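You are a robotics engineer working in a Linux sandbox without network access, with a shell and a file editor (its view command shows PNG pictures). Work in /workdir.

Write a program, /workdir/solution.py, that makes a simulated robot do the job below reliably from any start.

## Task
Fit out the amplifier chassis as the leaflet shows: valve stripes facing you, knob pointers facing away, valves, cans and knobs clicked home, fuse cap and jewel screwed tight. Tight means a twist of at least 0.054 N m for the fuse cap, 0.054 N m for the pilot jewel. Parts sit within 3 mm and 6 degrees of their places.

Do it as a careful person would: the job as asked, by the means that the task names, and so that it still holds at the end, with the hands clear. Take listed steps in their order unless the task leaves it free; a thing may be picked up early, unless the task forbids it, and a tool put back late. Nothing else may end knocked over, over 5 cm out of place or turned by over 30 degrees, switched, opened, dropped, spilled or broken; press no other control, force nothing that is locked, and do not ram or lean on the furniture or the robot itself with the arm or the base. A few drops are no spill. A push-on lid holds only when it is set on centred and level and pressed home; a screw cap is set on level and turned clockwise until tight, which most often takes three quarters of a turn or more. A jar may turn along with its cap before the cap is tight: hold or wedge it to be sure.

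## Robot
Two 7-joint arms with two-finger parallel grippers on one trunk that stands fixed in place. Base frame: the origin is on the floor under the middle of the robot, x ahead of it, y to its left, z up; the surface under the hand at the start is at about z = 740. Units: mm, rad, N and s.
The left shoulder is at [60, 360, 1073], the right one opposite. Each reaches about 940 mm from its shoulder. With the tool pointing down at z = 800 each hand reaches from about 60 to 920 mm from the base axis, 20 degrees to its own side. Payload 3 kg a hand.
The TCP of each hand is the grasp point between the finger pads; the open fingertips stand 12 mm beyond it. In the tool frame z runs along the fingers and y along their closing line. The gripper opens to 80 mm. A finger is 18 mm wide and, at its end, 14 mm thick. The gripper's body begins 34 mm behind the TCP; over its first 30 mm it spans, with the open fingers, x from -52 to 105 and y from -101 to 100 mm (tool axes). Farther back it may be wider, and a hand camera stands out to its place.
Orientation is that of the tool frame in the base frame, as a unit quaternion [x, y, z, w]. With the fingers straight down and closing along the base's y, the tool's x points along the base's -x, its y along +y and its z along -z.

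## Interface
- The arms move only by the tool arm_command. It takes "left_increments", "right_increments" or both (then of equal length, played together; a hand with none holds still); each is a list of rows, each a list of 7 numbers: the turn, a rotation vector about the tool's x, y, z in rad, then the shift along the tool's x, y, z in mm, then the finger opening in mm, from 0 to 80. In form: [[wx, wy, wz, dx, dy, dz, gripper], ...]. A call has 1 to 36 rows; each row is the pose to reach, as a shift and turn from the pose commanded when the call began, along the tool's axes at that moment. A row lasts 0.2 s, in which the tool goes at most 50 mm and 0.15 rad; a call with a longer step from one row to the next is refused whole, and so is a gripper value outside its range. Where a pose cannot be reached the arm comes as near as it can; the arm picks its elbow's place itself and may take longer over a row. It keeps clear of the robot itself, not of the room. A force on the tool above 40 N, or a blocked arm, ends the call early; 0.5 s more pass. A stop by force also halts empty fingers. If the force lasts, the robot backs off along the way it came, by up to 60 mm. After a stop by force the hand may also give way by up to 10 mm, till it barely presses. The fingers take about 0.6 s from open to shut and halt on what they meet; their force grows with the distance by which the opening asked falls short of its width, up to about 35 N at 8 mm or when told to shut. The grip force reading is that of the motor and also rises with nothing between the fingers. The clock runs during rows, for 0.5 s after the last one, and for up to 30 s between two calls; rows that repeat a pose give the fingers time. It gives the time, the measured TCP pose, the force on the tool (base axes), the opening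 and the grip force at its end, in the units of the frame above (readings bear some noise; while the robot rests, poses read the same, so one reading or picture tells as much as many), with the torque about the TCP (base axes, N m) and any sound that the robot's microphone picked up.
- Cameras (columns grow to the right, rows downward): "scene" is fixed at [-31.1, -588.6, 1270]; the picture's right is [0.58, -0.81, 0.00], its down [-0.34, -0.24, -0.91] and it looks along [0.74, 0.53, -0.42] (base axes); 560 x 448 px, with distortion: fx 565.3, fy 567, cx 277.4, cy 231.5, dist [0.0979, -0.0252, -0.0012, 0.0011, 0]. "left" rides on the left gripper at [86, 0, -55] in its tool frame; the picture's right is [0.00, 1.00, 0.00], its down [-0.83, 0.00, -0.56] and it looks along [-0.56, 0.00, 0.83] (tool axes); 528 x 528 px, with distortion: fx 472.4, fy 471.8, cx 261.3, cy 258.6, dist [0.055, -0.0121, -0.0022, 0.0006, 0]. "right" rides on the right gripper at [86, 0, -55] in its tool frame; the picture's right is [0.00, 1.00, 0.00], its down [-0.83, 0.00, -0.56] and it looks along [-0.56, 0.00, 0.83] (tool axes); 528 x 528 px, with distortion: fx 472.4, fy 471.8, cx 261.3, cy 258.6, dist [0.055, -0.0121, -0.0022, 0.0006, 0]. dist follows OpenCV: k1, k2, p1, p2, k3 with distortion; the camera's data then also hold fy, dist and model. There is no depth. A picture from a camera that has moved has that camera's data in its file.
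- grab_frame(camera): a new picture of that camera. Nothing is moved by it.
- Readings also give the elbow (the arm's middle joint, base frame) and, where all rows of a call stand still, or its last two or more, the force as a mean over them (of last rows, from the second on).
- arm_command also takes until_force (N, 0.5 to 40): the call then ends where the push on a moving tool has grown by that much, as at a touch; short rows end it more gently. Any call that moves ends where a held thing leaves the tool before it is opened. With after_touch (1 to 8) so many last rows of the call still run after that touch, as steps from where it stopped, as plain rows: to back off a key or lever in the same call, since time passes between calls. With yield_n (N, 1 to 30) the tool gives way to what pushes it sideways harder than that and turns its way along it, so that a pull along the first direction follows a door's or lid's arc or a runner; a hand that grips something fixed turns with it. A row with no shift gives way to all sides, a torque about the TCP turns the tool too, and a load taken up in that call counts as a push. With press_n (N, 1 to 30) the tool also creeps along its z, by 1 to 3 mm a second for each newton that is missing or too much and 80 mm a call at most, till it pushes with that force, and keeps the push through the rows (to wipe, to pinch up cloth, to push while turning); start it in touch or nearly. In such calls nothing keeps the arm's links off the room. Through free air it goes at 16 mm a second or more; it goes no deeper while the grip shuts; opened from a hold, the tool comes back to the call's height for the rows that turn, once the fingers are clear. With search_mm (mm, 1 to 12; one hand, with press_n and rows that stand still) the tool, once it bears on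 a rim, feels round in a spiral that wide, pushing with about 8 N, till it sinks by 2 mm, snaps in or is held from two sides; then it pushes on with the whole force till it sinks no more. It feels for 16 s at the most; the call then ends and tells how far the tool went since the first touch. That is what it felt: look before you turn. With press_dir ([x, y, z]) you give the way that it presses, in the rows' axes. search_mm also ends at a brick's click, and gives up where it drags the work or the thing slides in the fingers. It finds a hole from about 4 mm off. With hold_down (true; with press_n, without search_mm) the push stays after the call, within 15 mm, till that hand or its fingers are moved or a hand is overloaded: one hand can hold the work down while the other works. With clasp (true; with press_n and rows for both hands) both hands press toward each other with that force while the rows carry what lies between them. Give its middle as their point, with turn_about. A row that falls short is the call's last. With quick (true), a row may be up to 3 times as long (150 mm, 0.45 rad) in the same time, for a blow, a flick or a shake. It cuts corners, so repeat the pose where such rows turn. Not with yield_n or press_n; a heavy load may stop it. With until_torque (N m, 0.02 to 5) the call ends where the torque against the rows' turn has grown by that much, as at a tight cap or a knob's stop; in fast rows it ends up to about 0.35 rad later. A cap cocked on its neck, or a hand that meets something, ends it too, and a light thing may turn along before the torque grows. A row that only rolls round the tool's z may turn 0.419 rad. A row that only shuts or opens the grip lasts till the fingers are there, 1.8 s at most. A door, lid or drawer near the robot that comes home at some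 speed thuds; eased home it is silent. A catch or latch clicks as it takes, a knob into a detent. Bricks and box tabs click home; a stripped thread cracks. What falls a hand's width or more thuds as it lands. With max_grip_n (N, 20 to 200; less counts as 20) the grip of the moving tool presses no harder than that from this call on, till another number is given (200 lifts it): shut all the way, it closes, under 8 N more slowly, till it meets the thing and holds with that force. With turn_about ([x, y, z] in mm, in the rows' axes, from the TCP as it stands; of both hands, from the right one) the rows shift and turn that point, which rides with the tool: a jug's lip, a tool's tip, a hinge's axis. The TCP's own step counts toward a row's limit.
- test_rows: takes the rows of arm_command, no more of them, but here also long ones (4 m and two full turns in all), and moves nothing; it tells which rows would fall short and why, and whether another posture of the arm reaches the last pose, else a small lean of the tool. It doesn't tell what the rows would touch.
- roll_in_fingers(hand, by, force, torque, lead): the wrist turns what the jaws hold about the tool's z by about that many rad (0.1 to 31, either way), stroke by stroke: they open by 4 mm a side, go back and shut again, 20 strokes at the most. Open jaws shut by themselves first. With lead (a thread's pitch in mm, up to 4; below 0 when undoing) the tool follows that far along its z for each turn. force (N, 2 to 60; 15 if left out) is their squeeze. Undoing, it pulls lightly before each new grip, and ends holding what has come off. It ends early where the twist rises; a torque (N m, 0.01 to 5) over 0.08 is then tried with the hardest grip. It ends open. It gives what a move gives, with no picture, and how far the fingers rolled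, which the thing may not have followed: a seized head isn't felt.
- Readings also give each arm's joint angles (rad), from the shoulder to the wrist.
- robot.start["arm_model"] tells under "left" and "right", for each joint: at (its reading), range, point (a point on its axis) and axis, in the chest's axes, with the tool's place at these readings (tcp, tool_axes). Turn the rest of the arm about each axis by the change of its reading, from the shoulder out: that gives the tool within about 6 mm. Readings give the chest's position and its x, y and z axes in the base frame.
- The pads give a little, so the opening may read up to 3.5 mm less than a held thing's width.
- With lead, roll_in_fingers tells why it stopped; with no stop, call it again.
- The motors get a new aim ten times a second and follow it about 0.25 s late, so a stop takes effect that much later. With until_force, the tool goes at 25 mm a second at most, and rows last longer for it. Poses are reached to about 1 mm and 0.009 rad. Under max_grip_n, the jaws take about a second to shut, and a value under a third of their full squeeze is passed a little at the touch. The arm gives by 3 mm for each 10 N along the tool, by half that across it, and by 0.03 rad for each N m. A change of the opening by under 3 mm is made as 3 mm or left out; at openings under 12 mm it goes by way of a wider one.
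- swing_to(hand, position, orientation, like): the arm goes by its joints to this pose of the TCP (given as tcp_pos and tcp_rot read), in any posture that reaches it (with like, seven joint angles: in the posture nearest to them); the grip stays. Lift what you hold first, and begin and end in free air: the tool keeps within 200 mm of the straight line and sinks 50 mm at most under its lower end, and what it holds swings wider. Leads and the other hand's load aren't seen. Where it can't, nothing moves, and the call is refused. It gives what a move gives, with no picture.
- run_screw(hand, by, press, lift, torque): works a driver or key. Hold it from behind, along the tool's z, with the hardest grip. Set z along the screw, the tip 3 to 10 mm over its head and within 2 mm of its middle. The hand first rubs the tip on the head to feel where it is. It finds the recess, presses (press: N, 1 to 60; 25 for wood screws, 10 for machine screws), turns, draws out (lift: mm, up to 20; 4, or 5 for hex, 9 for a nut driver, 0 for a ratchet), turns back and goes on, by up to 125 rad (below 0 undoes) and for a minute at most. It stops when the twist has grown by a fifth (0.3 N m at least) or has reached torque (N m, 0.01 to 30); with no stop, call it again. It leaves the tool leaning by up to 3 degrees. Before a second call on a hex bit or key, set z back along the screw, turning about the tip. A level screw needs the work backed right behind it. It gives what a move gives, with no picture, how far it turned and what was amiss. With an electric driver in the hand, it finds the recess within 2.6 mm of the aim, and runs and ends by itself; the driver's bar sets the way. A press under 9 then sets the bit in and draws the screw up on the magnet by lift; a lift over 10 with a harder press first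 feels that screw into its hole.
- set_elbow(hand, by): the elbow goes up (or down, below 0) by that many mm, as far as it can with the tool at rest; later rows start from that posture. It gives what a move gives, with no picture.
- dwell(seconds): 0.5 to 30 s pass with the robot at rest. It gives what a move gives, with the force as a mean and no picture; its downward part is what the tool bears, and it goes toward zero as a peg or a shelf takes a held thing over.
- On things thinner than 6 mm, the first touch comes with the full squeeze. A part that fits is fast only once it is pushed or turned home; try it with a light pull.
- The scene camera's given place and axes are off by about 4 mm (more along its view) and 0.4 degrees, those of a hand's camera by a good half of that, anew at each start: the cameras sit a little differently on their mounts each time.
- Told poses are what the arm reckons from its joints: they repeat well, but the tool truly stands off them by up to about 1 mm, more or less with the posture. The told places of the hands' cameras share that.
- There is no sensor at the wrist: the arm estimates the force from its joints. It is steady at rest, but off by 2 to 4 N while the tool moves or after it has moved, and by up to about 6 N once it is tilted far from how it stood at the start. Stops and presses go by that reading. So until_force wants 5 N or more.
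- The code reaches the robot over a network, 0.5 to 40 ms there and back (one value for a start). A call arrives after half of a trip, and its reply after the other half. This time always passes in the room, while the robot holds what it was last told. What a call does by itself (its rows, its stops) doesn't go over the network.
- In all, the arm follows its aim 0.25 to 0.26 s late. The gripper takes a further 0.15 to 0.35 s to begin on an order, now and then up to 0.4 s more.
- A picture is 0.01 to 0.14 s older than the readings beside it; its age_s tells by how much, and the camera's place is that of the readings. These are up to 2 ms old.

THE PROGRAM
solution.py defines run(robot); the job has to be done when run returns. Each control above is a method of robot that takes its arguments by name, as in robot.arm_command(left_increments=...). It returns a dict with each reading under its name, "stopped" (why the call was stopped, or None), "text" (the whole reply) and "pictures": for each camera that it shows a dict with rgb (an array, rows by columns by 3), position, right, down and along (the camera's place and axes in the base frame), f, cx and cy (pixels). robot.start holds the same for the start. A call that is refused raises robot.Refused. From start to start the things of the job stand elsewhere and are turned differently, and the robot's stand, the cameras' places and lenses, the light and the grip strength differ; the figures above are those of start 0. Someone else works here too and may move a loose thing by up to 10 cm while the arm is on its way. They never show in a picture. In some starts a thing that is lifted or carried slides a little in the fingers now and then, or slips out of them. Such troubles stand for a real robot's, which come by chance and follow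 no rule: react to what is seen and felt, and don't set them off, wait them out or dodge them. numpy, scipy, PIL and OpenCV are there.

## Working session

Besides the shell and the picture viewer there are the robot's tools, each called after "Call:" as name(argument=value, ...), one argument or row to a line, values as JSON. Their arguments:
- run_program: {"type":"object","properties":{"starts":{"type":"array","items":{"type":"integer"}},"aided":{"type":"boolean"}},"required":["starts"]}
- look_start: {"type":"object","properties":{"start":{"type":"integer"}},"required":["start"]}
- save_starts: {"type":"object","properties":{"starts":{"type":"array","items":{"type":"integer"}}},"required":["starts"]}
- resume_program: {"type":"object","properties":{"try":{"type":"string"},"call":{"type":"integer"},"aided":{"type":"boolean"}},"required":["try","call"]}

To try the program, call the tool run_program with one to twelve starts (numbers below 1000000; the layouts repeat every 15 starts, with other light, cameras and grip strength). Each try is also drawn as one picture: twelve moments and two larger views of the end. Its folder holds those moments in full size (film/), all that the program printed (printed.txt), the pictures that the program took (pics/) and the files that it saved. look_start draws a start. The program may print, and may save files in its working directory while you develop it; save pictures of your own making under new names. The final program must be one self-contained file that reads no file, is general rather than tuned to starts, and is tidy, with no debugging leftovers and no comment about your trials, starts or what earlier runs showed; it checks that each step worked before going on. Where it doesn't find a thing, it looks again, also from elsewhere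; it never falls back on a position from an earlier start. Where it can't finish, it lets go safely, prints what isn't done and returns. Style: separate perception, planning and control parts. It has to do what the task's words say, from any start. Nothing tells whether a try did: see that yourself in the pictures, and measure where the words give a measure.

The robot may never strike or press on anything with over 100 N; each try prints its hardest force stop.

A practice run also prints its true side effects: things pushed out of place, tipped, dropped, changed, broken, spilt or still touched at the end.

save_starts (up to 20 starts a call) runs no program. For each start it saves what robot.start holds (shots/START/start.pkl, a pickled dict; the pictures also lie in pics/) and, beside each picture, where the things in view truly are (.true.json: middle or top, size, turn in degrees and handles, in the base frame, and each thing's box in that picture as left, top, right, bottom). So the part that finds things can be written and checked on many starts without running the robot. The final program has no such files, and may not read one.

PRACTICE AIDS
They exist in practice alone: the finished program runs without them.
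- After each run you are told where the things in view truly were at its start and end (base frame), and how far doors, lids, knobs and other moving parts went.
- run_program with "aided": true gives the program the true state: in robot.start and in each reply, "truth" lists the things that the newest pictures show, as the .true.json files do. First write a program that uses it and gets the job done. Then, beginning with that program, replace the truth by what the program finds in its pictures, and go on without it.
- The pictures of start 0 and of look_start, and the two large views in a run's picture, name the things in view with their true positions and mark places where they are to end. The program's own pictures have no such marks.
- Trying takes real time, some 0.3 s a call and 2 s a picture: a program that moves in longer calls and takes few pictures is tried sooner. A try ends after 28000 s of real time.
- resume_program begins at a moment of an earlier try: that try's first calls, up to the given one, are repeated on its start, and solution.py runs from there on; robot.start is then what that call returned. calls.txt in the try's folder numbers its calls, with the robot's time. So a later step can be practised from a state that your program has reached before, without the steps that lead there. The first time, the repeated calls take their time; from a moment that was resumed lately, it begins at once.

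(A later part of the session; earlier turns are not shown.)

```bash
cd /workdir; ls; ls dev dev/src; wc -l dev/src/*.py
```

```text
dev
pics
runs
shots
solution.py
start0
tmp
dev:
base0.py
build.py
debug.py
ds.py
exp1.py
exp2.py
layouts.py
lib.py
mkset.py
mont.py
rec.py
rundet.sh
src
t_cal.py
t_cal2.py
t_cal3.py
t_cal4.py
t_cal5.py
t_clut.py
t_col.py
t_dbg.py
t_det.py
t_ev.py
t_geo.py
t_label.py
t_plan.py
t_show.py
vis.py
wire.py

dev/src:
00_head.py
10_geometry.py
20_model.py
30_view.py
32_fit.py
34_find.py
36_marks.py
38_scene.py
40_planning.py
42_grasps.py
50_control.py
   18 dev/src/00_head.py
  163 dev/src/10_geometry.py
  158 dev/src/20_model.py
  188 dev/src/30_view.py
  142 dev/src/32_fit.py
  291 dev/src/34_find.py
   89 dev/src/36_marks.py
   95 dev/src/38_scene.py
  223 dev/src/40_planning.py
  187 dev/src/42_grasps.py
   92 dev/src/50_control.py
 1646 total
```

```bash
cd /workdir; cat dev/src/00_head.py dev/src/10_geometry.py dev/src/20_model.py
```

```text
"""Fits out the valve amplifier chassis in the order of its leaflet.

The hand cameras are calibrated on the chassis, the loose parts are found by
fitting their shapes to the pictures, and each part is brought into a grip from
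above (by passing it from hand to hand, or by standing it up) before it is
pressed or screwed home.  Lengths are in mm, angles in degrees unless they are
joint angles, and a pose is a 4 x 4 matrix; most functions also take stacks.
"""
import itertools
from dataclasses import dataclass, field
from functools import cache, cached_property

import cv2
import numpy as np
from scipy import ndimage
from scipy.optimize import least_squares
from scipy.spatial.transform import Rotation


# =============================================================================
# Geometry
# =============================================================================

X, Y, Z = np.eye(3)


def length(vectors):
    return np.linalg.norm(vectors, axis=-1)


def unit(vectors):
    vectors = np.asarray(vectors, float)
    return vectors / np.maximum(length(vectors), 1e-9)[..., None]


def wrap(degrees):
    return (degrees + 180) % 360 - 180


def angle_between(a, b):
    return np.degrees(np.arccos(np.clip(np.sum(unit(a) * unit(b), -1), -1, 1)))


def grid(*values):
    """Every combination of the values, as one flat array for each argument."""
    return [g.ravel().astype(float) for g in np.meshgrid(*values, indexing="ij")]


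def rotation(vectors):
    """Rotation matrices of rotation vectors (rad)."""
    vectors = np.array(vectors, float)
    return Rotation.from_rotvec(vectors.reshape(-1, 3)).as_matrix().reshape(vectors.shape + (3,))


def rotation_vector(poses):
    """Rotation vectors (rad) of poses or rotation matrices."""
    matrices = np.array(poses[..., :3, :3])
    return Rotation.from_matrix(matrices.reshape(-1, 3, 3)).as_rotvec().reshape(matrices.shape[:-1])


def frame(axes, origin):
    axes, origin = np.asarray(axes, float), np.asarray(origin, float)
    pose = np.zeros(np.broadcast_shapes(axes.shape[:-2], origin.shape[:-1]) + (4, 4))
    pose[..., :3, :3], pose[..., :3, 3], pose[..., 3, 3] = axes, origin, 1
    return pose


def frame_along(z_axis, x_hint, origin):
    """The pose with this z axis whose x axis is nearest to the hint."""
    z_axis, x_hint = np.broadcast_arrays(unit(z_axis), x_hint)
    y_axis = unit(np.cross(z_axis, x_hint + np.array([1e-6, 2e-6, 0])))
    return frame(np.stack([np.cross(y_axis, z_axis), y_axis, z_axis], -1), origin)


def shift(x=0.0, y=0.0, z=0.0):
    return frame(np.eye(3), np.stack(np.broadcast_arrays(x, y, z), -1))


def turn(axis, degrees):
    return frame(rotation(np.radians(degrees)[..., None] * axis), np.zeros(3))


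def nudge(six):
    """The pose of a shift (first three numbers) and a turn (last three, degrees)."""
    six = np.asarray(six, float)
    return frame(rotation(np.radians(six[..., 3:])), six[..., :3])


def inverse(pose):
    axes = np.swapaxes(pose[..., :3, :3], -1, -2)
    return frame(axes, -(axes @ pose[..., :3, 3:])[..., 0])


def apply(pose, points):
    """Points (n x 3, or a single one) carried by a pose or by each of a stack."""
    points = np.asarray(points)
    if points.ndim == 1:
        return pose[..., :3, :3] @ points + pose[..., :3, 3]
    return points @ np.swapaxes(pose[..., :3, :3], -1, -2) + pose[..., None, :3, 3]


def origin(pose):
    return pose[..., :3, 3]


def axis(pose):
    return pose[..., :3, 2]


def heading(pose):
    return np.degrees(np.arctan2(pose[..., 1, 0], pose[..., 0, 0]))


def gap(a, b):
    """How far two poses lie apart: distance and angle."""
    step = inverse(a) @ b
    return length(origin(step)), np.degrees(length(rotation_vector(step)))


def blend(a, b, fractions):
    """Poses on the straight way from a to b."""
    step, fractions = inverse(a) @ b, np.asarray(fractions)[..., None]
    return a @ frame(rotation(fractions * rotation_vector(step)), fractions * origin(step))


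class Solid:
    """A box, or a cylinder along its z axis, given by the pose of its middle and its half sizes."""

    def __init__(self, pose, half, cylinder=False):
        self.pose, self.half, self.cylinder = pose, np.array(half, float), cylinder
        self.back = inverse(pose)

    @classmethod
    def box(cls, low, high):
        low, high = np.array(low, float), np.array(high, float)
        return cls(shift(*(low + high) / 2), abs(high - low) / 2)

    @classmethod
    def rod(cls, radius, bottom, top, x=0.0, y=0.0):
        return cls(shift(x, y, (bottom + top) / 2), (radius, radius, (top - bottom) / 2), True)

    def at(self, pose):
        return Solid(pose @ self.pose, self.half, self.cylinder)

    def distance(self, points):
        """Signed distance of points from the surface."""
        local = abs(points @ self.back[:3, :3].T + self.back[:3, 3])
        if self.cylinder:
            over = [np.hypot(local[..., 0], local[..., 1]) - self.half[0], local[..., 2] - self.half[2]]
        else:
            over = [local[..., i] - self.half[i] for i in range(3)]
        return np.sqrt(sum(np.maximum(o, 0) ** 2 for o in over)) + np.minimum(np.maximum.reduce(over), 0)

    def blocks(self, eye, points):
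        """Which points the solid hides from an eye."""
        start = apply(self.back, eye)
        way = points @ self.back[:3, :3].T + self.back[:3, 3] - start + 1e-9
        enter, leave = np.zeros(way.shape[:-1]), np.ones(way.shape[:-1])
        for i in (2,) if self.cylinder else (0, 1, 2):
            a, b = (-self.half[i] - start[i]) / way[..., i], (self.half[i] - start[i]) / way[..., i]
            enter, leave = np.maximum(enter, np.minimum(a, b)), np.minimum(leave, np.maximum(a, b))
        if self.cylinder:
            square = np.sum(way[..., :2] ** 2, -1)
            middle = -(way[..., :2] @ start[:2]) / square
            root = np.sqrt(np.maximum(middle ** 2 - (start[:2] @ start[:2] - self.half[0] ** 2) / square, 0))
            enter, leave = np.maximum(enter, middle - root), np.minimum(leave, middle + root)
        return enter < leave

    def surface(self, spacing):
        """Points spread over the surface."""
        ticks = [np.linspace(-h, h, int(np.ceil(2 * h / spacing)) + 1) for h in self.half]
        if self.cylinder:
            count = max(int(2 * np.pi * self.half[0] / spacing), 8)
            angles, heights = grid(np.arange(count) * 2 * np.pi / count, ticks[2])
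            points = np.c_[self.half[0] * np.cos(angles), self.half[0] * np.sin(angles), heights]
            points = np.r_[points, [Z * self.half[2], -Z * self.half[2]]]
        else:
            points = np.stack(grid(*ticks), -1)
            points = points[np.any(abs(points) > self.half - 1e-6, axis=1)]
        return apply(self.pose, points)


# =============================================================================
# The hand, the chassis and the parts
# =============================================================================

PAD_MIDDLE = 3.0        # along the tool's z, from the TCP
WIDE_OPEN = 80.0
FLIP = turn(X, 180)
CAMERA = frame_along((-0.562, 0, 0.827), Y, (86, 0, -55))
HAND_BODY = [
    Solid.box((-20, -102, -105), (20, 102, -34)),
    Solid.box((-52, -16, -76), (-30, 16, -40)),
    Solid(shift(93, 0, -63) @ turn(Y, -34), (13, 13, 13)),
    Solid(shift(53, 0, -79) @ turn(Y, -23), (32, 5, 5)),
    Solid.box((-24, -96, -150), (24, 96, -105)),
    Solid.rod(45, -260, -112),
]
HAND_POINTS = np.concatenate([s.surface(12 if i < 4 else 30) for i, s in enumerate(HAND_BODY)])


def fingers(opening):
    """The solids of both fingers, in the tool frame."""
    half = opening / 2
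    steps = ((9, 0, 15, -7, 12), (10, 8, 21, -17, -7), (11, 6, 27, -34, -17))
    return [Solid.box((-x, side * (half + inner), top), (x, side * (half + outer), tip))
            for side in (-1, 1) for x, inner, outer, top, tip in steps]


# The chassis frame has its origin in the middle of the deck; x points away from the user, y to the left.
MAT_LEVEL, TABLE_LEVEL = -53.0, -65.0
TABLE_HEIGHT = 740.0
SOCKET_TOP, DECK_PRINT = 14.0, -1.2
POWER_SOCKETS = [(62, 84), (62, 28), (62, -28), (62, -84)]
PREAMP_SOCKETS = [(-10, 140), (-10, 60)]
RECTIFIER_SOCKET = (-10, -56)
SOCKETS = POWER_SOCKETS + PREAMP_SOCKETS + [RECTIFIER_SOCKET]
SHAFTS = [(-72, 155), (-72, 97), (-72, 39), (-72, -19)]
FUSE_HOLDER, LAMP = (-10, -150), (-72, -150)
RINGS = [(114, 255), (42, 255), (-30, 255), (-102, 255), (42, 327), (-30, 327), (-102, 327)]
FUSE_STAND = (31, -245)
TABLE_EDGE = -203.0
TABLE = Solid.box((TABLE_EDGE, -1500, -110), (600, 1500, TABLE_LEVEL))
MAT = Solid.box((-172, -380, TABLE_LEVEL), (358, 380, MAT_LEVEL))
CHASSIS = [Solid.box((-102, -195, MAT_LEVEL), (98, 195, DECK_PRINT))] + [
    Solid.box((x0, side * y0, 0), (x1, side * y1, top))
    for side in (-1, 1) for x0, x1, y0, y1, top in ((46, 77, 123, 187, 65), (32, 92, 130, 180, 58))]
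LEAFLET = Solid(shift(156, 0, MAT_LEVEL) @ turn(Y, 27) @ shift(40, 0, 150), (40, 209, 152))
STANDS = [Solid.rod(17.5, MAT_LEVEL, -37, *ring) for ring in RINGS] + [Solid.rod(8, MAT_LEVEL, -41, *FUSE_STAND)]
FITTINGS = ([Solid.rod(17, 0, SOCKET_TOP, *socket) for socket in SOCKETS]
            + [Solid.rod(3, 0, 14, *shaft) for shaft in SHAFTS]
            + [Solid.rod(10, 0, 18, *FUSE_HOLDER), Solid.rod(10, 0, 16, *LAMP)])
FIXTURES = [TABLE, MAT, LEAFLET, *CHASSIS, *STANDS, *FITTINGS]
SUPPORTS = [TABLE, MAT, CHASSIS[0]]


def ground_level(points):
    """The height of the table, the mat or the deck under some points."""
    levels = [np.where(np.all(abs(points - origin(s.pose))[..., :2] < s.half[:2], -1), origin(s.pose)[2] + s.half[2], TABLE_LEVEL)
              for s in SUPPORTS]
    return np.max(levels, 0)


@dataclass(eq=False)
class Kind:
    """The shape of a part: turned round its z axis, with its bottom at the origin and its mark on +x."""
    name: str
    length: float
    width: float
    body: list          # solids that it takes up
    opaque: list        # solids that hide its own edges
    sides: list         # (radius, height, radius, height, weight) of the lines of its outline
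    rims: list          # (radius, height, weight, style) of its circular edges
    paint: list         # (radius, lowest, highest, colour, radius of the outline, weight) of its coloured bands
    crown: float        # the height at which it is held from above
    waists: tuple       # the heights at which it may be held from the side
    family: str = "small"

    def __post_init__(self):
        self.points = np.concatenate([solid.surface(6) for solid in self.body])
        self.middle = Z * self.length / 2
        self.profile = np.array([(s.half[0], origin(s.pose)[2] + height) for s in self.body
                                 for height in np.linspace(-s.half[2], s.half[2], int(s.half[2] / 2.5) + 2)])

    def lowest_line(self, poses):
        """Points along the underside of the part."""
        down = unit(axis(poses) * axis(poses)[..., 2:] - Z)
        return (origin(poses)[..., None, :] + self.profile[:, 1:] * axis(poses)[..., None, :]
                + self.profile[:, :1] * down[..., None, :])


STEP, BRIGHT_LINE, DARK_LINE = 0, 1, -1
BASE_RADIUS, BASE_BOTTOM, BASE_TOP = 16.0, 14.0, 34.0


def valve(name, size, glass, colour):
    shoulder, mica = size - 10.0, glass - 1.9
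    return Kind(
        name, size, 2 * max(glass, BASE_RADIUS),
        body=[Solid.rod(10, 0, BASE_BOTTOM), Solid.rod(BASE_RADIUS, BASE_BOTTOM, BASE_TOP),
              Solid.rod(glass, BASE_TOP, size - 6), Solid.rod(glass - 5, size - 6, size)],
        opaque=[Solid.rod(BASE_RADIUS - 0.4, BASE_BOTTOM + 0.3, BASE_TOP - 0.3), Solid.rod(7, 45, size - 17),
                Solid.rod(mica - 1, 44, 45), Solid.rod(mica - 1, size - 18, size - 17),
                Solid.rod(glass - 2, shoulder + 0.5, size - 5), Solid.rod(8, 3, BASE_BOTTOM)],
        sides=[(BASE_RADIUS, BASE_BOTTOM, BASE_RADIUS, BASE_TOP, 2.0), (glass, 40, glass, shoulder, 0.4),
               (glass - 0.5, shoulder, glass - 3.5, size - 4.5, 0.4), (glass - 3.5, size - 4.5, 6, size - 1, 0.4)],
        rims=[(BASE_RADIUS, BASE_BOTTOM, 1.5, STEP), (BASE_RADIUS, BASE_TOP, 0.8, STEP),
              (mica, 44.7, 0.8, BRIGHT_LINE), (mica, size - 17.3, 0.8, BRIGHT_LINE)],
        paint=[(BASE_RADIUS, BASE_BOTTOM, BASE_TOP, colour, BASE_RADIUS, 2.0), (glass - 3, 46, size - 3, "grey", glass, 1.0),
               (6, 2, 11, "grey", 10, 0.0)],
        crown=size - (19 if size > 80 else 15), waists=(24, *np.arange(44.0, size - 17, 7)), family="valve")


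def drum(name, size, radius, colour, crown, waists, grooves=(), family="small"):
    return Kind(name, size, 2 * radius, body=[Solid.rod(radius, 0, size)], opaque=[Solid.rod(radius - 0.3, 0.2, size - 0.2)],
                sides=[(radius, 0, radius, size, 1.0)],
                rims=[(radius, 0, 1.0, STEP), (radius, size, 1.0, STEP), *grooves],
                paint=[(radius, 0, size, colour, radius, 1.0)], crown=crown, waists=waists, family=family)


POWER = valve("power valve", 106.0, 16.5, "dark")
RECTIFIER = valve("rectifier valve", 90.0, 16.5, "orange")
PREAMP = valve("preamp valve", 78.0, 14.5, "red")
CAN = drum("screening can", 85.0, 20.0, "grey", 68.0, (14, 24, 34, 42.5, 51, 61, 71),
           grooves=[(20.0, 82.6, 0.8, DARK_LINE)], family="can")
KNOB = drum("pointer knob", 18.0, 11.5, "bright", 13.0, (9, 12), grooves=[(11.5, 14.0, 0.6, DARK_LINE)])
CAP = drum("fuse cap", 25.0, 10.5, "dark", 21.0, (12.5, 17))
FUSE = drum("mains fuse", 32.0, 3.0, "grey", 30.0, (16, 26), family="fuse")
JEWEL = Kind("pilot jewel", 20.0, 19.0, body=[Solid.rod(9.7, 0, 12), Solid.rod(8, 12, 20)],
             opaque=[Solid.rod(9.3, 0.2, 11.8), Solid.rod(6.5, 12, 17)],
             sides=[(9.6, 0, 9.6, 12, 1.0), (8.5, 12, 7, 16.5, 1.0), (7, 16.5, 3.5, 19.7, 1.0)],
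             rims=[(9.6, 0, 0.7, STEP), (8.5, 12, 1.0, STEP)],
             paint=[(8, 12, 19, "red", 8.5, 1.0), (9.6, 0, 12, "grey", 9.6, 0.3)], crown=12.0, waists=(7, 10))
KINDS = [POWER, RECTIFIER, PREAMP, CAN, FUSE, JEWEL, CAP, KNOB]


MARKED = (POWER, RECTIFIER, PREAMP, KNOB)


@dataclass(eq=False)
class Seat:
    """Where a part is to end, and how it gets home: pushed with some force, or screwed."""
    kind: Kind
    pose: np.ndarray
    entry: float        # how far above its end the part first meets the chassis
    push: float = 0.0

    def __str__(self):
        return f"{self.kind.name} at ({origin(self.pose)[0]:.0f}, {origin(self.pose)[1]:.0f})"


FACING_USER = turn(Z, 180)
THREAD_PITCH = 1.5
SEATS = ([Seat(POWER, shift(x, y) @ FACING_USER, 14, 25) for x, y in POWER_SOCKETS]
         + [Seat(RECTIFIER, shift(*RECTIFIER_SOCKET) @ FACING_USER, 14, 25)]
         + [Seat(PREAMP, shift(x, y) @ FACING_USER, 14, 25) for x, y in PREAMP_SOCKETS]
         + [Seat(CAN, shift(x, y), 78, 25) for x, y in PREAMP_SOCKETS]
         + [Seat(FUSE, shift(*FUSE_HOLDER, -1), 19, 8), Seat(JEWEL, shift(*LAMP, 3), 13), Seat(CAP, shift(*FUSE_HOLDER, 10.5), 21)]
         + [Seat(KNOB, shift(x, y, 1), 13, 22) for x, y in SHAFTS])
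```

```bash
cd /workdir; cat dev/src/30_view.py dev/src/32_fit.py
```

```text
# =============================================================================
# Perception: pictures and the chassis
# =============================================================================

def lookup(image, pixels):
    """Bilinear samples of an image at pixels (any shape by 2)."""
    flat = np.nan_to_num(pixels.reshape(-1, 2)).astype(np.float32)
    padded = np.pad(flat, ((0, -len(flat) % 512 + 512), (0, 0))).reshape(-1, 512, 2)
    values = cv2.remap(image, padded, None, cv2.INTER_LINEAR, borderMode=cv2.BORDER_REPLICATE)
    return values.reshape((-1,) + image.shape[2:])[:len(flat)].reshape(pixels.shape[:-1] + image.shape[2:])


def blur(image, sigma):
    return cv2.GaussianBlur(image, (0, 0), sigma)


class View:
    """A picture, the pose of the hand that took it, and the solids that may hide things in it."""

    def __init__(self, picture, tool, mount, hands=(), fixed=(), mat_tone=None):
        self.rgb = picture["rgb"].astype(np.float32)
        self.grey = np.log(self.rgb.mean(2) + 8)
        self.focal = np.array([picture["f"], picture["fy"]], float)
        self.centre = np.array([picture["cx"], picture["cy"]], float)
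        self.lens = np.array(picture["dist"], float)
        self.tool, self.mount, self.hands, self.fixed = tool, mount, list(hands), list(fixed)
        self.smoothed, self.mat_tone = {}, mat_tone

    def smooth(self, sigma):
        sigma = round(sigma * 2) / 2
        if sigma not in self.smoothed:
            self.smoothed[sigma] = blur(self.rgb, sigma)
        return self.smoothed[sigma]

    @property
    def pose(self):
        return self.tool @ self.mount

    @property
    def eye(self):
        return origin(self.pose)

    def project(self, points, pose=None):
        pose = self.pose if pose is None else pose
        local = (points - origin(pose)) @ pose[:3, :3]
        x, y = np.clip(np.moveaxis(local[..., :2] / np.maximum(local[..., 2:], 1e-3), -1, 0), -1, 1)
        k1, k2, p1, p2, k3 = self.lens
        r2 = x * x + y * y
        radial = 1 + r2 * (k1 + r2 * (k2 + r2 * k3))
        bent = [x * radial + 2 * p1 * x * y + p2 * (r2 + 2 * x * x), y * radial + p1 * (r2 + 2 * y * y) + 2 * p2 * x * y]
        return np.stack(bent, -1) * self.focal + self.centre

    def shows(self, points, others=()):
        """Which points lie inside the picture and behind none of the solids."""
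        pixels = self.project(points)
        shown = np.all((pixels > 3) & (pixels < np.array(self.grey.shape[::-1]) - 4), -1)
        for solid in [*self.hands, *self.fixed, *others]:
            shown &= ~solid.blocks(self.eye, points)
        return shown

    def covered_by(self, solids, grow=0):
        """A mask of the pixels on which the solids lie."""
        mask = np.zeros(self.grey.shape, np.uint8)
        for solid in solids:
            points = solid.surface(max(solid.half.max() / 10, 4))
            points = points[(points - self.eye) @ axis(self.pose) > 15]
            if len(points) > 2:
                cv2.fillConvexPoly(mask, cv2.convexHull(np.round(self.project(points)).astype(np.int32)), 1)
        return cv2.dilate(mask, np.ones((2 * grow + 1,) * 2)) > 0

    @cached_property
    def tones(self):
        """For each pixel: log brightness, red against green, and green against blue."""
        red, green, blue = np.moveaxis(np.log(self.smooth(1.0) + 4), 2, 0)
        return np.stack([(red + green + blue) / 3, red - green, green - blue], 2)

    def plan_view(self, image, pose, half, step):
        """The image as it lies on a square of a pose's xy plane: rows along x, columns along y."""
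        ticks = np.arange(-half, half + step / 2, step)
        points = apply(pose, np.stack(grid(ticks, ticks, [0]), -1)).reshape(len(ticks), len(ticks), 3)
        return lookup(image, self.project(points)), ticks, points


def circle(radius, degrees):
    angles = np.radians(degrees)
    return radius * np.stack([np.cos(angles), np.sin(angles), 0 * angles], -1)


@dataclass
class Landmark:
    """A ring of dots on the chassis: the pin holes of a socket or the dial round a shaft."""
    centre: np.ndarray
    dots: np.ndarray
    dot_radius: float
    sign: int

    def response(self, patch, step):
        """How well the ring fits round each pixel of a plan view of the grey image."""
        size = self.dot_radius / step
        spots = self.sign * (blur(patch, 0.6 * size) - blur(patch, 1.4 * size))
        each = np.sort([ndimage.shift(spots, -dot[:2] / step, order=1) for dot in self.dots], 0)
        return each.mean(0), each[1]


PIN_HOLES = circle(8.75, np.arange(22.5, 360, 45))
DIAL_DOTS = circle(15.0, np.arange(-135, 136, 33.75))
LANDMARKS = ([Landmark(np.array([x, y, SOCKET_TOP]), PIN_HOLES, 1.6, -1) for x, y in SOCKETS]
             + [Landmark(np.array([x, y, DECK_PRINT]), DIAL_DOTS, 1.0, 1) for x, y in SHAFTS])


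def find_chassis(view, around):
    """The rough pose of the chassis from the pattern of its sockets, or None."""
    step, socket = 1.0, LANDMARKS[0]
    plane = shift(around[0], around[1], TABLE_HEIGHT - TABLE_LEVEL + SOCKET_TOP)
    patch, ticks, points = view.plan_view(view.grey, plane, 300, step)
    holes = blur(patch, 7 / step) - blur(patch, 2.5 / step)
    pins = blur(patch, 1.4 * socket.dot_radius / step) - blur(patch, 0.6 * socket.dot_radius / step)
    ring = np.mean([ndimage.shift(pins, dot[:2] / step, order=1) for dot in circle(8.75, np.arange(0, 360, 15))], 0)
    likely = np.clip(np.minimum(holes / 0.25, ring / 0.025), 0, 1) * view.shows(points)
    likely = blur(cv2.dilate(likely.astype(np.float32), np.ones((5, 5))), 1.0)
    best_score, best = 0, None
    for yaw in np.arange(-24, 24.1, 1.0):
        spots = apply(turn(Z, yaw), np.c_[SOCKETS, np.zeros(len(SOCKETS))])
        score = sum(np.roll(likely, -np.round(spot[:2] / step).astype(int), (0, 1)) for spot in spots)
        if score.max() > best_score:
            row, column = np.unravel_index(score.argmax(), score.shape)
            best_score, best = score.max(), plane @ shift(ticks[row], ticks[column], -SOCKET_TOP) @ turn(Z, yaw)
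    return best if best_score > 4.2 else None


def sight_landmarks(view, chassis, search, others=()):
    """Landmarks seen within some mm of where they are expected: chassis points and their pixels."""
    step, found = 0.33, []
    for mark in LANDMARKS:
        place = chassis @ shift(*mark.centre)
        if view.shows(apply(place, mark.dots * 1.15), others).sum() < len(mark.dots):
            continue
        patch, ticks, _ = view.plan_view(view.grey, place, length(mark.dots[0]) + search + 4, step)
        mean, weakest = mark.response(patch, step)
        inside = np.maximum.outer(abs(ticks), abs(ticks)) <= search
        peak = np.array(np.unravel_index(np.argmax((mean + weakest) * inside), mean.shape))
        peak += np.array(np.unravel_index(mean[peak[0] - 1:peak[0] + 2, peak[1] - 1:peak[1] + 2].argmax(), (3, 3))) - 1
        if weakest[tuple(peak)] < max(0.02, 0.35 * mean[tuple(peak)]):
            continue
        lines = (mean[peak[0] - 1:peak[0] + 2, peak[1]], mean[peak[0], peak[1] - 1:peak[1] + 2])
        fine = [np.clip((a - c) / (2 * min(a - 2 * b + c, -1e-9)), -1, 1) for a, b, c in lines]
        found.append(np.r_[mark.centre, view.project(apply(place, np.r_[ticks[peak] + np.array(fine) * step, 0]))])
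    found = np.reshape(found, (-1, 5))
    return found[:, :3], found[:, 3:]


def calibrate(views, chassis):
    """The camera's true place on the hand, and the chassis as this arm reckons it."""
    sightings = [(view, *sight_landmarks(view, chassis, 7)) for view in views]
    sightings = [s for s in sightings if len(s[1]) >= 4]
    if len(sightings) < 3:
        return None

    def unpack(x):
        return CAMERA @ nudge(x[:6]), chassis @ nudge([*x[6:9], 0, 0, x[9]])

    def misfit(x):
        mount, placed = unpack(x)
        errors = [view.project(apply(placed, points), view.tool @ mount) - pixels for view, points, pixels in sightings]
        return np.r_[np.concatenate(errors).ravel(), x[:3] / 2.5, x[3:6] / 0.25]

    fit = least_squares(misfit, np.zeros(10), loss="soft_l1")
    return unpack(fit.x) if np.median(abs(fit.fun)) < 1.0 else None



def locate_camera(view, others=()):
    """The small move that takes a hand from where it is reckoned to be to where it sees itself, or None."""
    points, pixels = sight_landmarks(view, np.eye(4), 4, others)
    if len(points) < 2:
        return None
    about = shift(*origin(view.tool))

    def correction(six):
        return about @ nudge(six) @ inverse(about)

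    def misfit(six):
        errors = view.project(points, correction(six) @ view.pose) - pixels
        return np.r_[errors.ravel() / 0.2, six[:3] / 1.0, six[3:] / 0.2]

    fit = least_squares(misfit, np.zeros(6), loss="soft_l1")
    return correction(fit.x) if length(fit.x[:3]) < 4 else None


# =============================================================================
# Perception: fitting the shape of a part to pictures
# =============================================================================

def contour(kind, eye):
    """Edges of a part as seen from a point in its frame: points, tangents, weights and styles."""
    bearing, distance = np.degrees(np.arctan2(eye[1], eye[0])), np.hypot(eye[0], eye[1]) + 1e-6
    pieces = []
    for r0, s0, r1, s1, weight in kind.sides:
        count = max(int(np.hypot(r1 - r0, s1 - s0) / 2.2), 2)
        along = (np.arange(count) + 0.7) / (count + 0.4)
        radii, heights = r0 + along * (r1 - r0), s0 + along * (s1 - s0)
        cosine = (radii + (r0 - r1) / (s1 - s0) * (heights - eye[2])) / distance
        for side in (-1, 1):
            outward = circle(1, bearing + side * np.degrees(np.arccos(np.clip(cosine, -1, 1))))
            pieces.append((outward * radii[:, None] + Z * heights[:, None], unit(outward * (r1 - r0) + Z * (s1 - s0)),
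                           weight * (abs(cosine) < 1), np.full(count, STEP)))
    for radius, height, weight, style in kind.rims:
        angles = np.linspace(-180, 180, max(int(radius * 2.6), 16), endpoint=False)
        near = abs(angles) < 80 if style else np.ones(len(angles))
        pieces.append((circle(radius, bearing + angles) + Z * height, circle(1, bearing + angles + 90),
                       weight * near, np.full(len(angles), style)))
    points, tangents, weights, styles = (np.concatenate(column) for column in zip(*pieces))
    weights = weights * length(np.cross(tangents, unit(points - eye)))
    keep = weights > 0.1
    for solid in kind.opaque:
        keep &= ~solid.blocks(eye, points)
    return points[keep], tangents[keep], weights[keep], styles[keep]


class EdgeMatch:
    """For each edge point of a part, the contrast in one view along a line across it."""

    def __init__(self, kind, pose, view, span, grain, others):
        points, tangents, weights, styles = contour(kind, apply(inverse(pose), view.eye))
        shown = view.shows(apply(pose, points), others)
        self.view, self.points, self.expected = view, points[shown], weights[shown]
        self.scale = view.focal[0] / length(apply(pose, kind.middle) - view.eye)
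        world = apply(pose, self.points)
        self.pixels = view.project(world)
        along = unit(view.project(world + tangents[shown] @ pose[:3, :3].T * 0.3) - self.pixels)
        self.normals = along[:, ::-1] * [1, -1]
        width, reach = float(np.clip(grain * self.scale, 0.7, 3.0)), max(span * self.scale, 1.6)
        self.offsets = np.linspace(-reach, reach, 2 * int(np.clip(2 * reach / width, 6, 24)) + 1)
        self.contrast = self.measure(along, styles[shown], width)
        self.strength = self.contrast / (self.contrast + 0.12)
        self.found, self.weights = self.nearest_edges()

    def measure(self, along, styles, width):
        image = self.view.smooth(width * 0.8)
        centres = self.pixels[:, None] + self.offsets[:, None] * self.normals[:, None]

        def colours(across):
            spots = centres + across * self.normals[:, None]
            return (lookup(image, spots + along[:, None] * 0.6 * self.scale)
                    + lookup(image, spots - along[:, None] * 0.6 * self.scale)) / 2

        before, after = colours(-width), colours(width)
        level = (before + after).mean(-1) / 2 + 25
        hues = [np.diff(np.log(side + 12), axis=-1) * [1.7, 1.0] for side in (before, after)]
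        contrast = np.hypot((after - before).mean(-1) / level, length(hues[1] - hues[0]))
        if styles.any():
            flank = max(1.6, 1.1 * self.scale)
            middle, sign = colours(0).mean(-1), styles[:, None]
            rise = [sign * (middle - colours(side * flank).mean(-1)) for side in (-1, 1)]
            line = np.maximum(0.7 * np.minimum(*rise) + 0.3 * np.maximum(*rise), 0) * 1.6 / level
            contrast = np.where(sign != 0, line, contrast)
        return contrast

    def nearest_edges(self):
        """For each point the offset (pixels) of the likeliest edge, and how much it counts."""
        contrast, offsets = self.contrast, self.offsets
        peak = (contrast[:, 1:-1] >= contrast[:, :-2]) & (contrast[:, 1:-1] > contrast[:, 2:])
        merit = peak * self.strength[:, 1:-1] * np.exp(-1.2 * (offsets[1:-1] / offsets[-1]) ** 2)
        rows, best = np.arange(len(merit)), merit.argmax(1) + 1
        a, b, c = (contrast[rows, best + i] for i in (-1, 0, 1))
        fine = np.clip((a - c) / (2 * np.minimum(a - 2 * b + c, -1e-9)), -1, 1)
        weights = self.expected * self.strength[rows, best] * (merit.max(1, initial=0) > 0)
        return offsets[best] + fine * (offsets[1] - offsets[0]), weights

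    def moved(self, poses):
        """How far (pixels) the edge points lie along their lines, for a pose or a stack."""
        return np.sum((self.view.project(apply(poses, self.points)) - self.pixels) * self.normals, -1)

    def misfit(self, poses):
        """Distances (mm) of the edge points from their edges."""
        return (self.moved(poses) - self.found) / self.scale

    def votes(self, shifts):
        """How much edge the points meet when they move along their lines by rows of pixels."""
        ridges = self.strength - 0.6 * ndimage.uniform_filter1d(self.strength, 9, axis=1)
        columns = np.clip(np.round((shifts - self.offsets[0]) / (self.offsets[1] - self.offsets[0])), 0, len(self.offsets) - 1)
        return ridges[np.arange(len(ridges)), columns.astype(int)] @ self.expected


def match_edges(kind, pose, views, span, grain, others):
    matches = [EdgeMatch(kind, pose, view, span, grain, others) for view in views]
    return [match for match in matches if len(match.points) > 5]


def search_edges(kind, pose, views, about, ranges, others=()):
    """The pose, among those on a grid of shifts and turns in a frame, that meets the most edges."""
    steps = np.stack(grid(*ranges), -1)
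    used = np.flatnonzero(np.ptp(steps, axis=0) > 0)
    probes = about @ nudge(np.eye(6)[used] * 0.1) @ inverse(about) @ pose
    matches = match_edges(kind, pose, views, 1.4 * abs(steps[:, :3]).max(), 0.9, others)
    if not matches:
        return pose
    votes = sum(match.votes(steps[:, used] @ match.moved(probes) / 0.1) for match in matches)
    votes = votes * (1 - 0.04 * np.sum((steps[:, used] / abs(steps[:, used]).max(0)) ** 2, 1))
    return about @ nudge(steps[votes.argmax()]) @ inverse(about) @ pose


def near_to(pose, kind, spread, tilt):
    """A prior: the part's middle lies within spread (mm, for x, y, z) and its axis within tilt of a pose."""
    def misfit(poses):
        moved = (apply(poses, kind.middle) - apply(pose, kind.middle)) / spread
        return np.concatenate([moved, (axis(poses) - axis(pose)) / np.radians(tilt)], -1)
    return misfit


def fit_edges(kind, pose, views, prior, spans=(2.5, 1.4, 0.8), others=()):
    """The pose that lays a part's edges on those of the views, and how well they agree (0 to 1)."""
    centre = shift(*kind.middle)
    probes = centre @ nudge(np.r_[np.zeros((1, 6)), np.eye(6)[:5] * 0.05]) @ inverse(centre)
    for span in spans:
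        matches = match_edges(kind, pose, views, span, span / 5, others)
        if not matches:
            return pose, 0.0
        tolerance = np.concatenate([np.full(len(m.points), max(span / 3.5, 0.5 / m.scale)) for m in matches])
        weights = np.concatenate([m.weights for m in matches])
        for _ in range(4):
            errors = np.concatenate([m.misfit(pose @ probes) for m in matches], 1) / tolerance
            trust = weights / (1 + errors[0] ** 2) ** 2
            errors = np.c_[errors * np.sqrt(trust / 3), prior(pose @ probes)]
            slopes = (errors[1:] - errors[0]).T / 0.05
            step = np.linalg.solve(slopes.T @ slopes + 1e-3 * np.eye(5), -slopes.T @ errors[0])
            pose = pose @ centre @ nudge([*step, 0]) @ inverse(centre)
    agreement = sum(m.weights @ np.exp(-(m.misfit(pose) / max(0.6, 0.9 / m.scale)) ** 2) for m in matches)
    return pose, agreement / sum(m.expected.sum() for m in matches)
```

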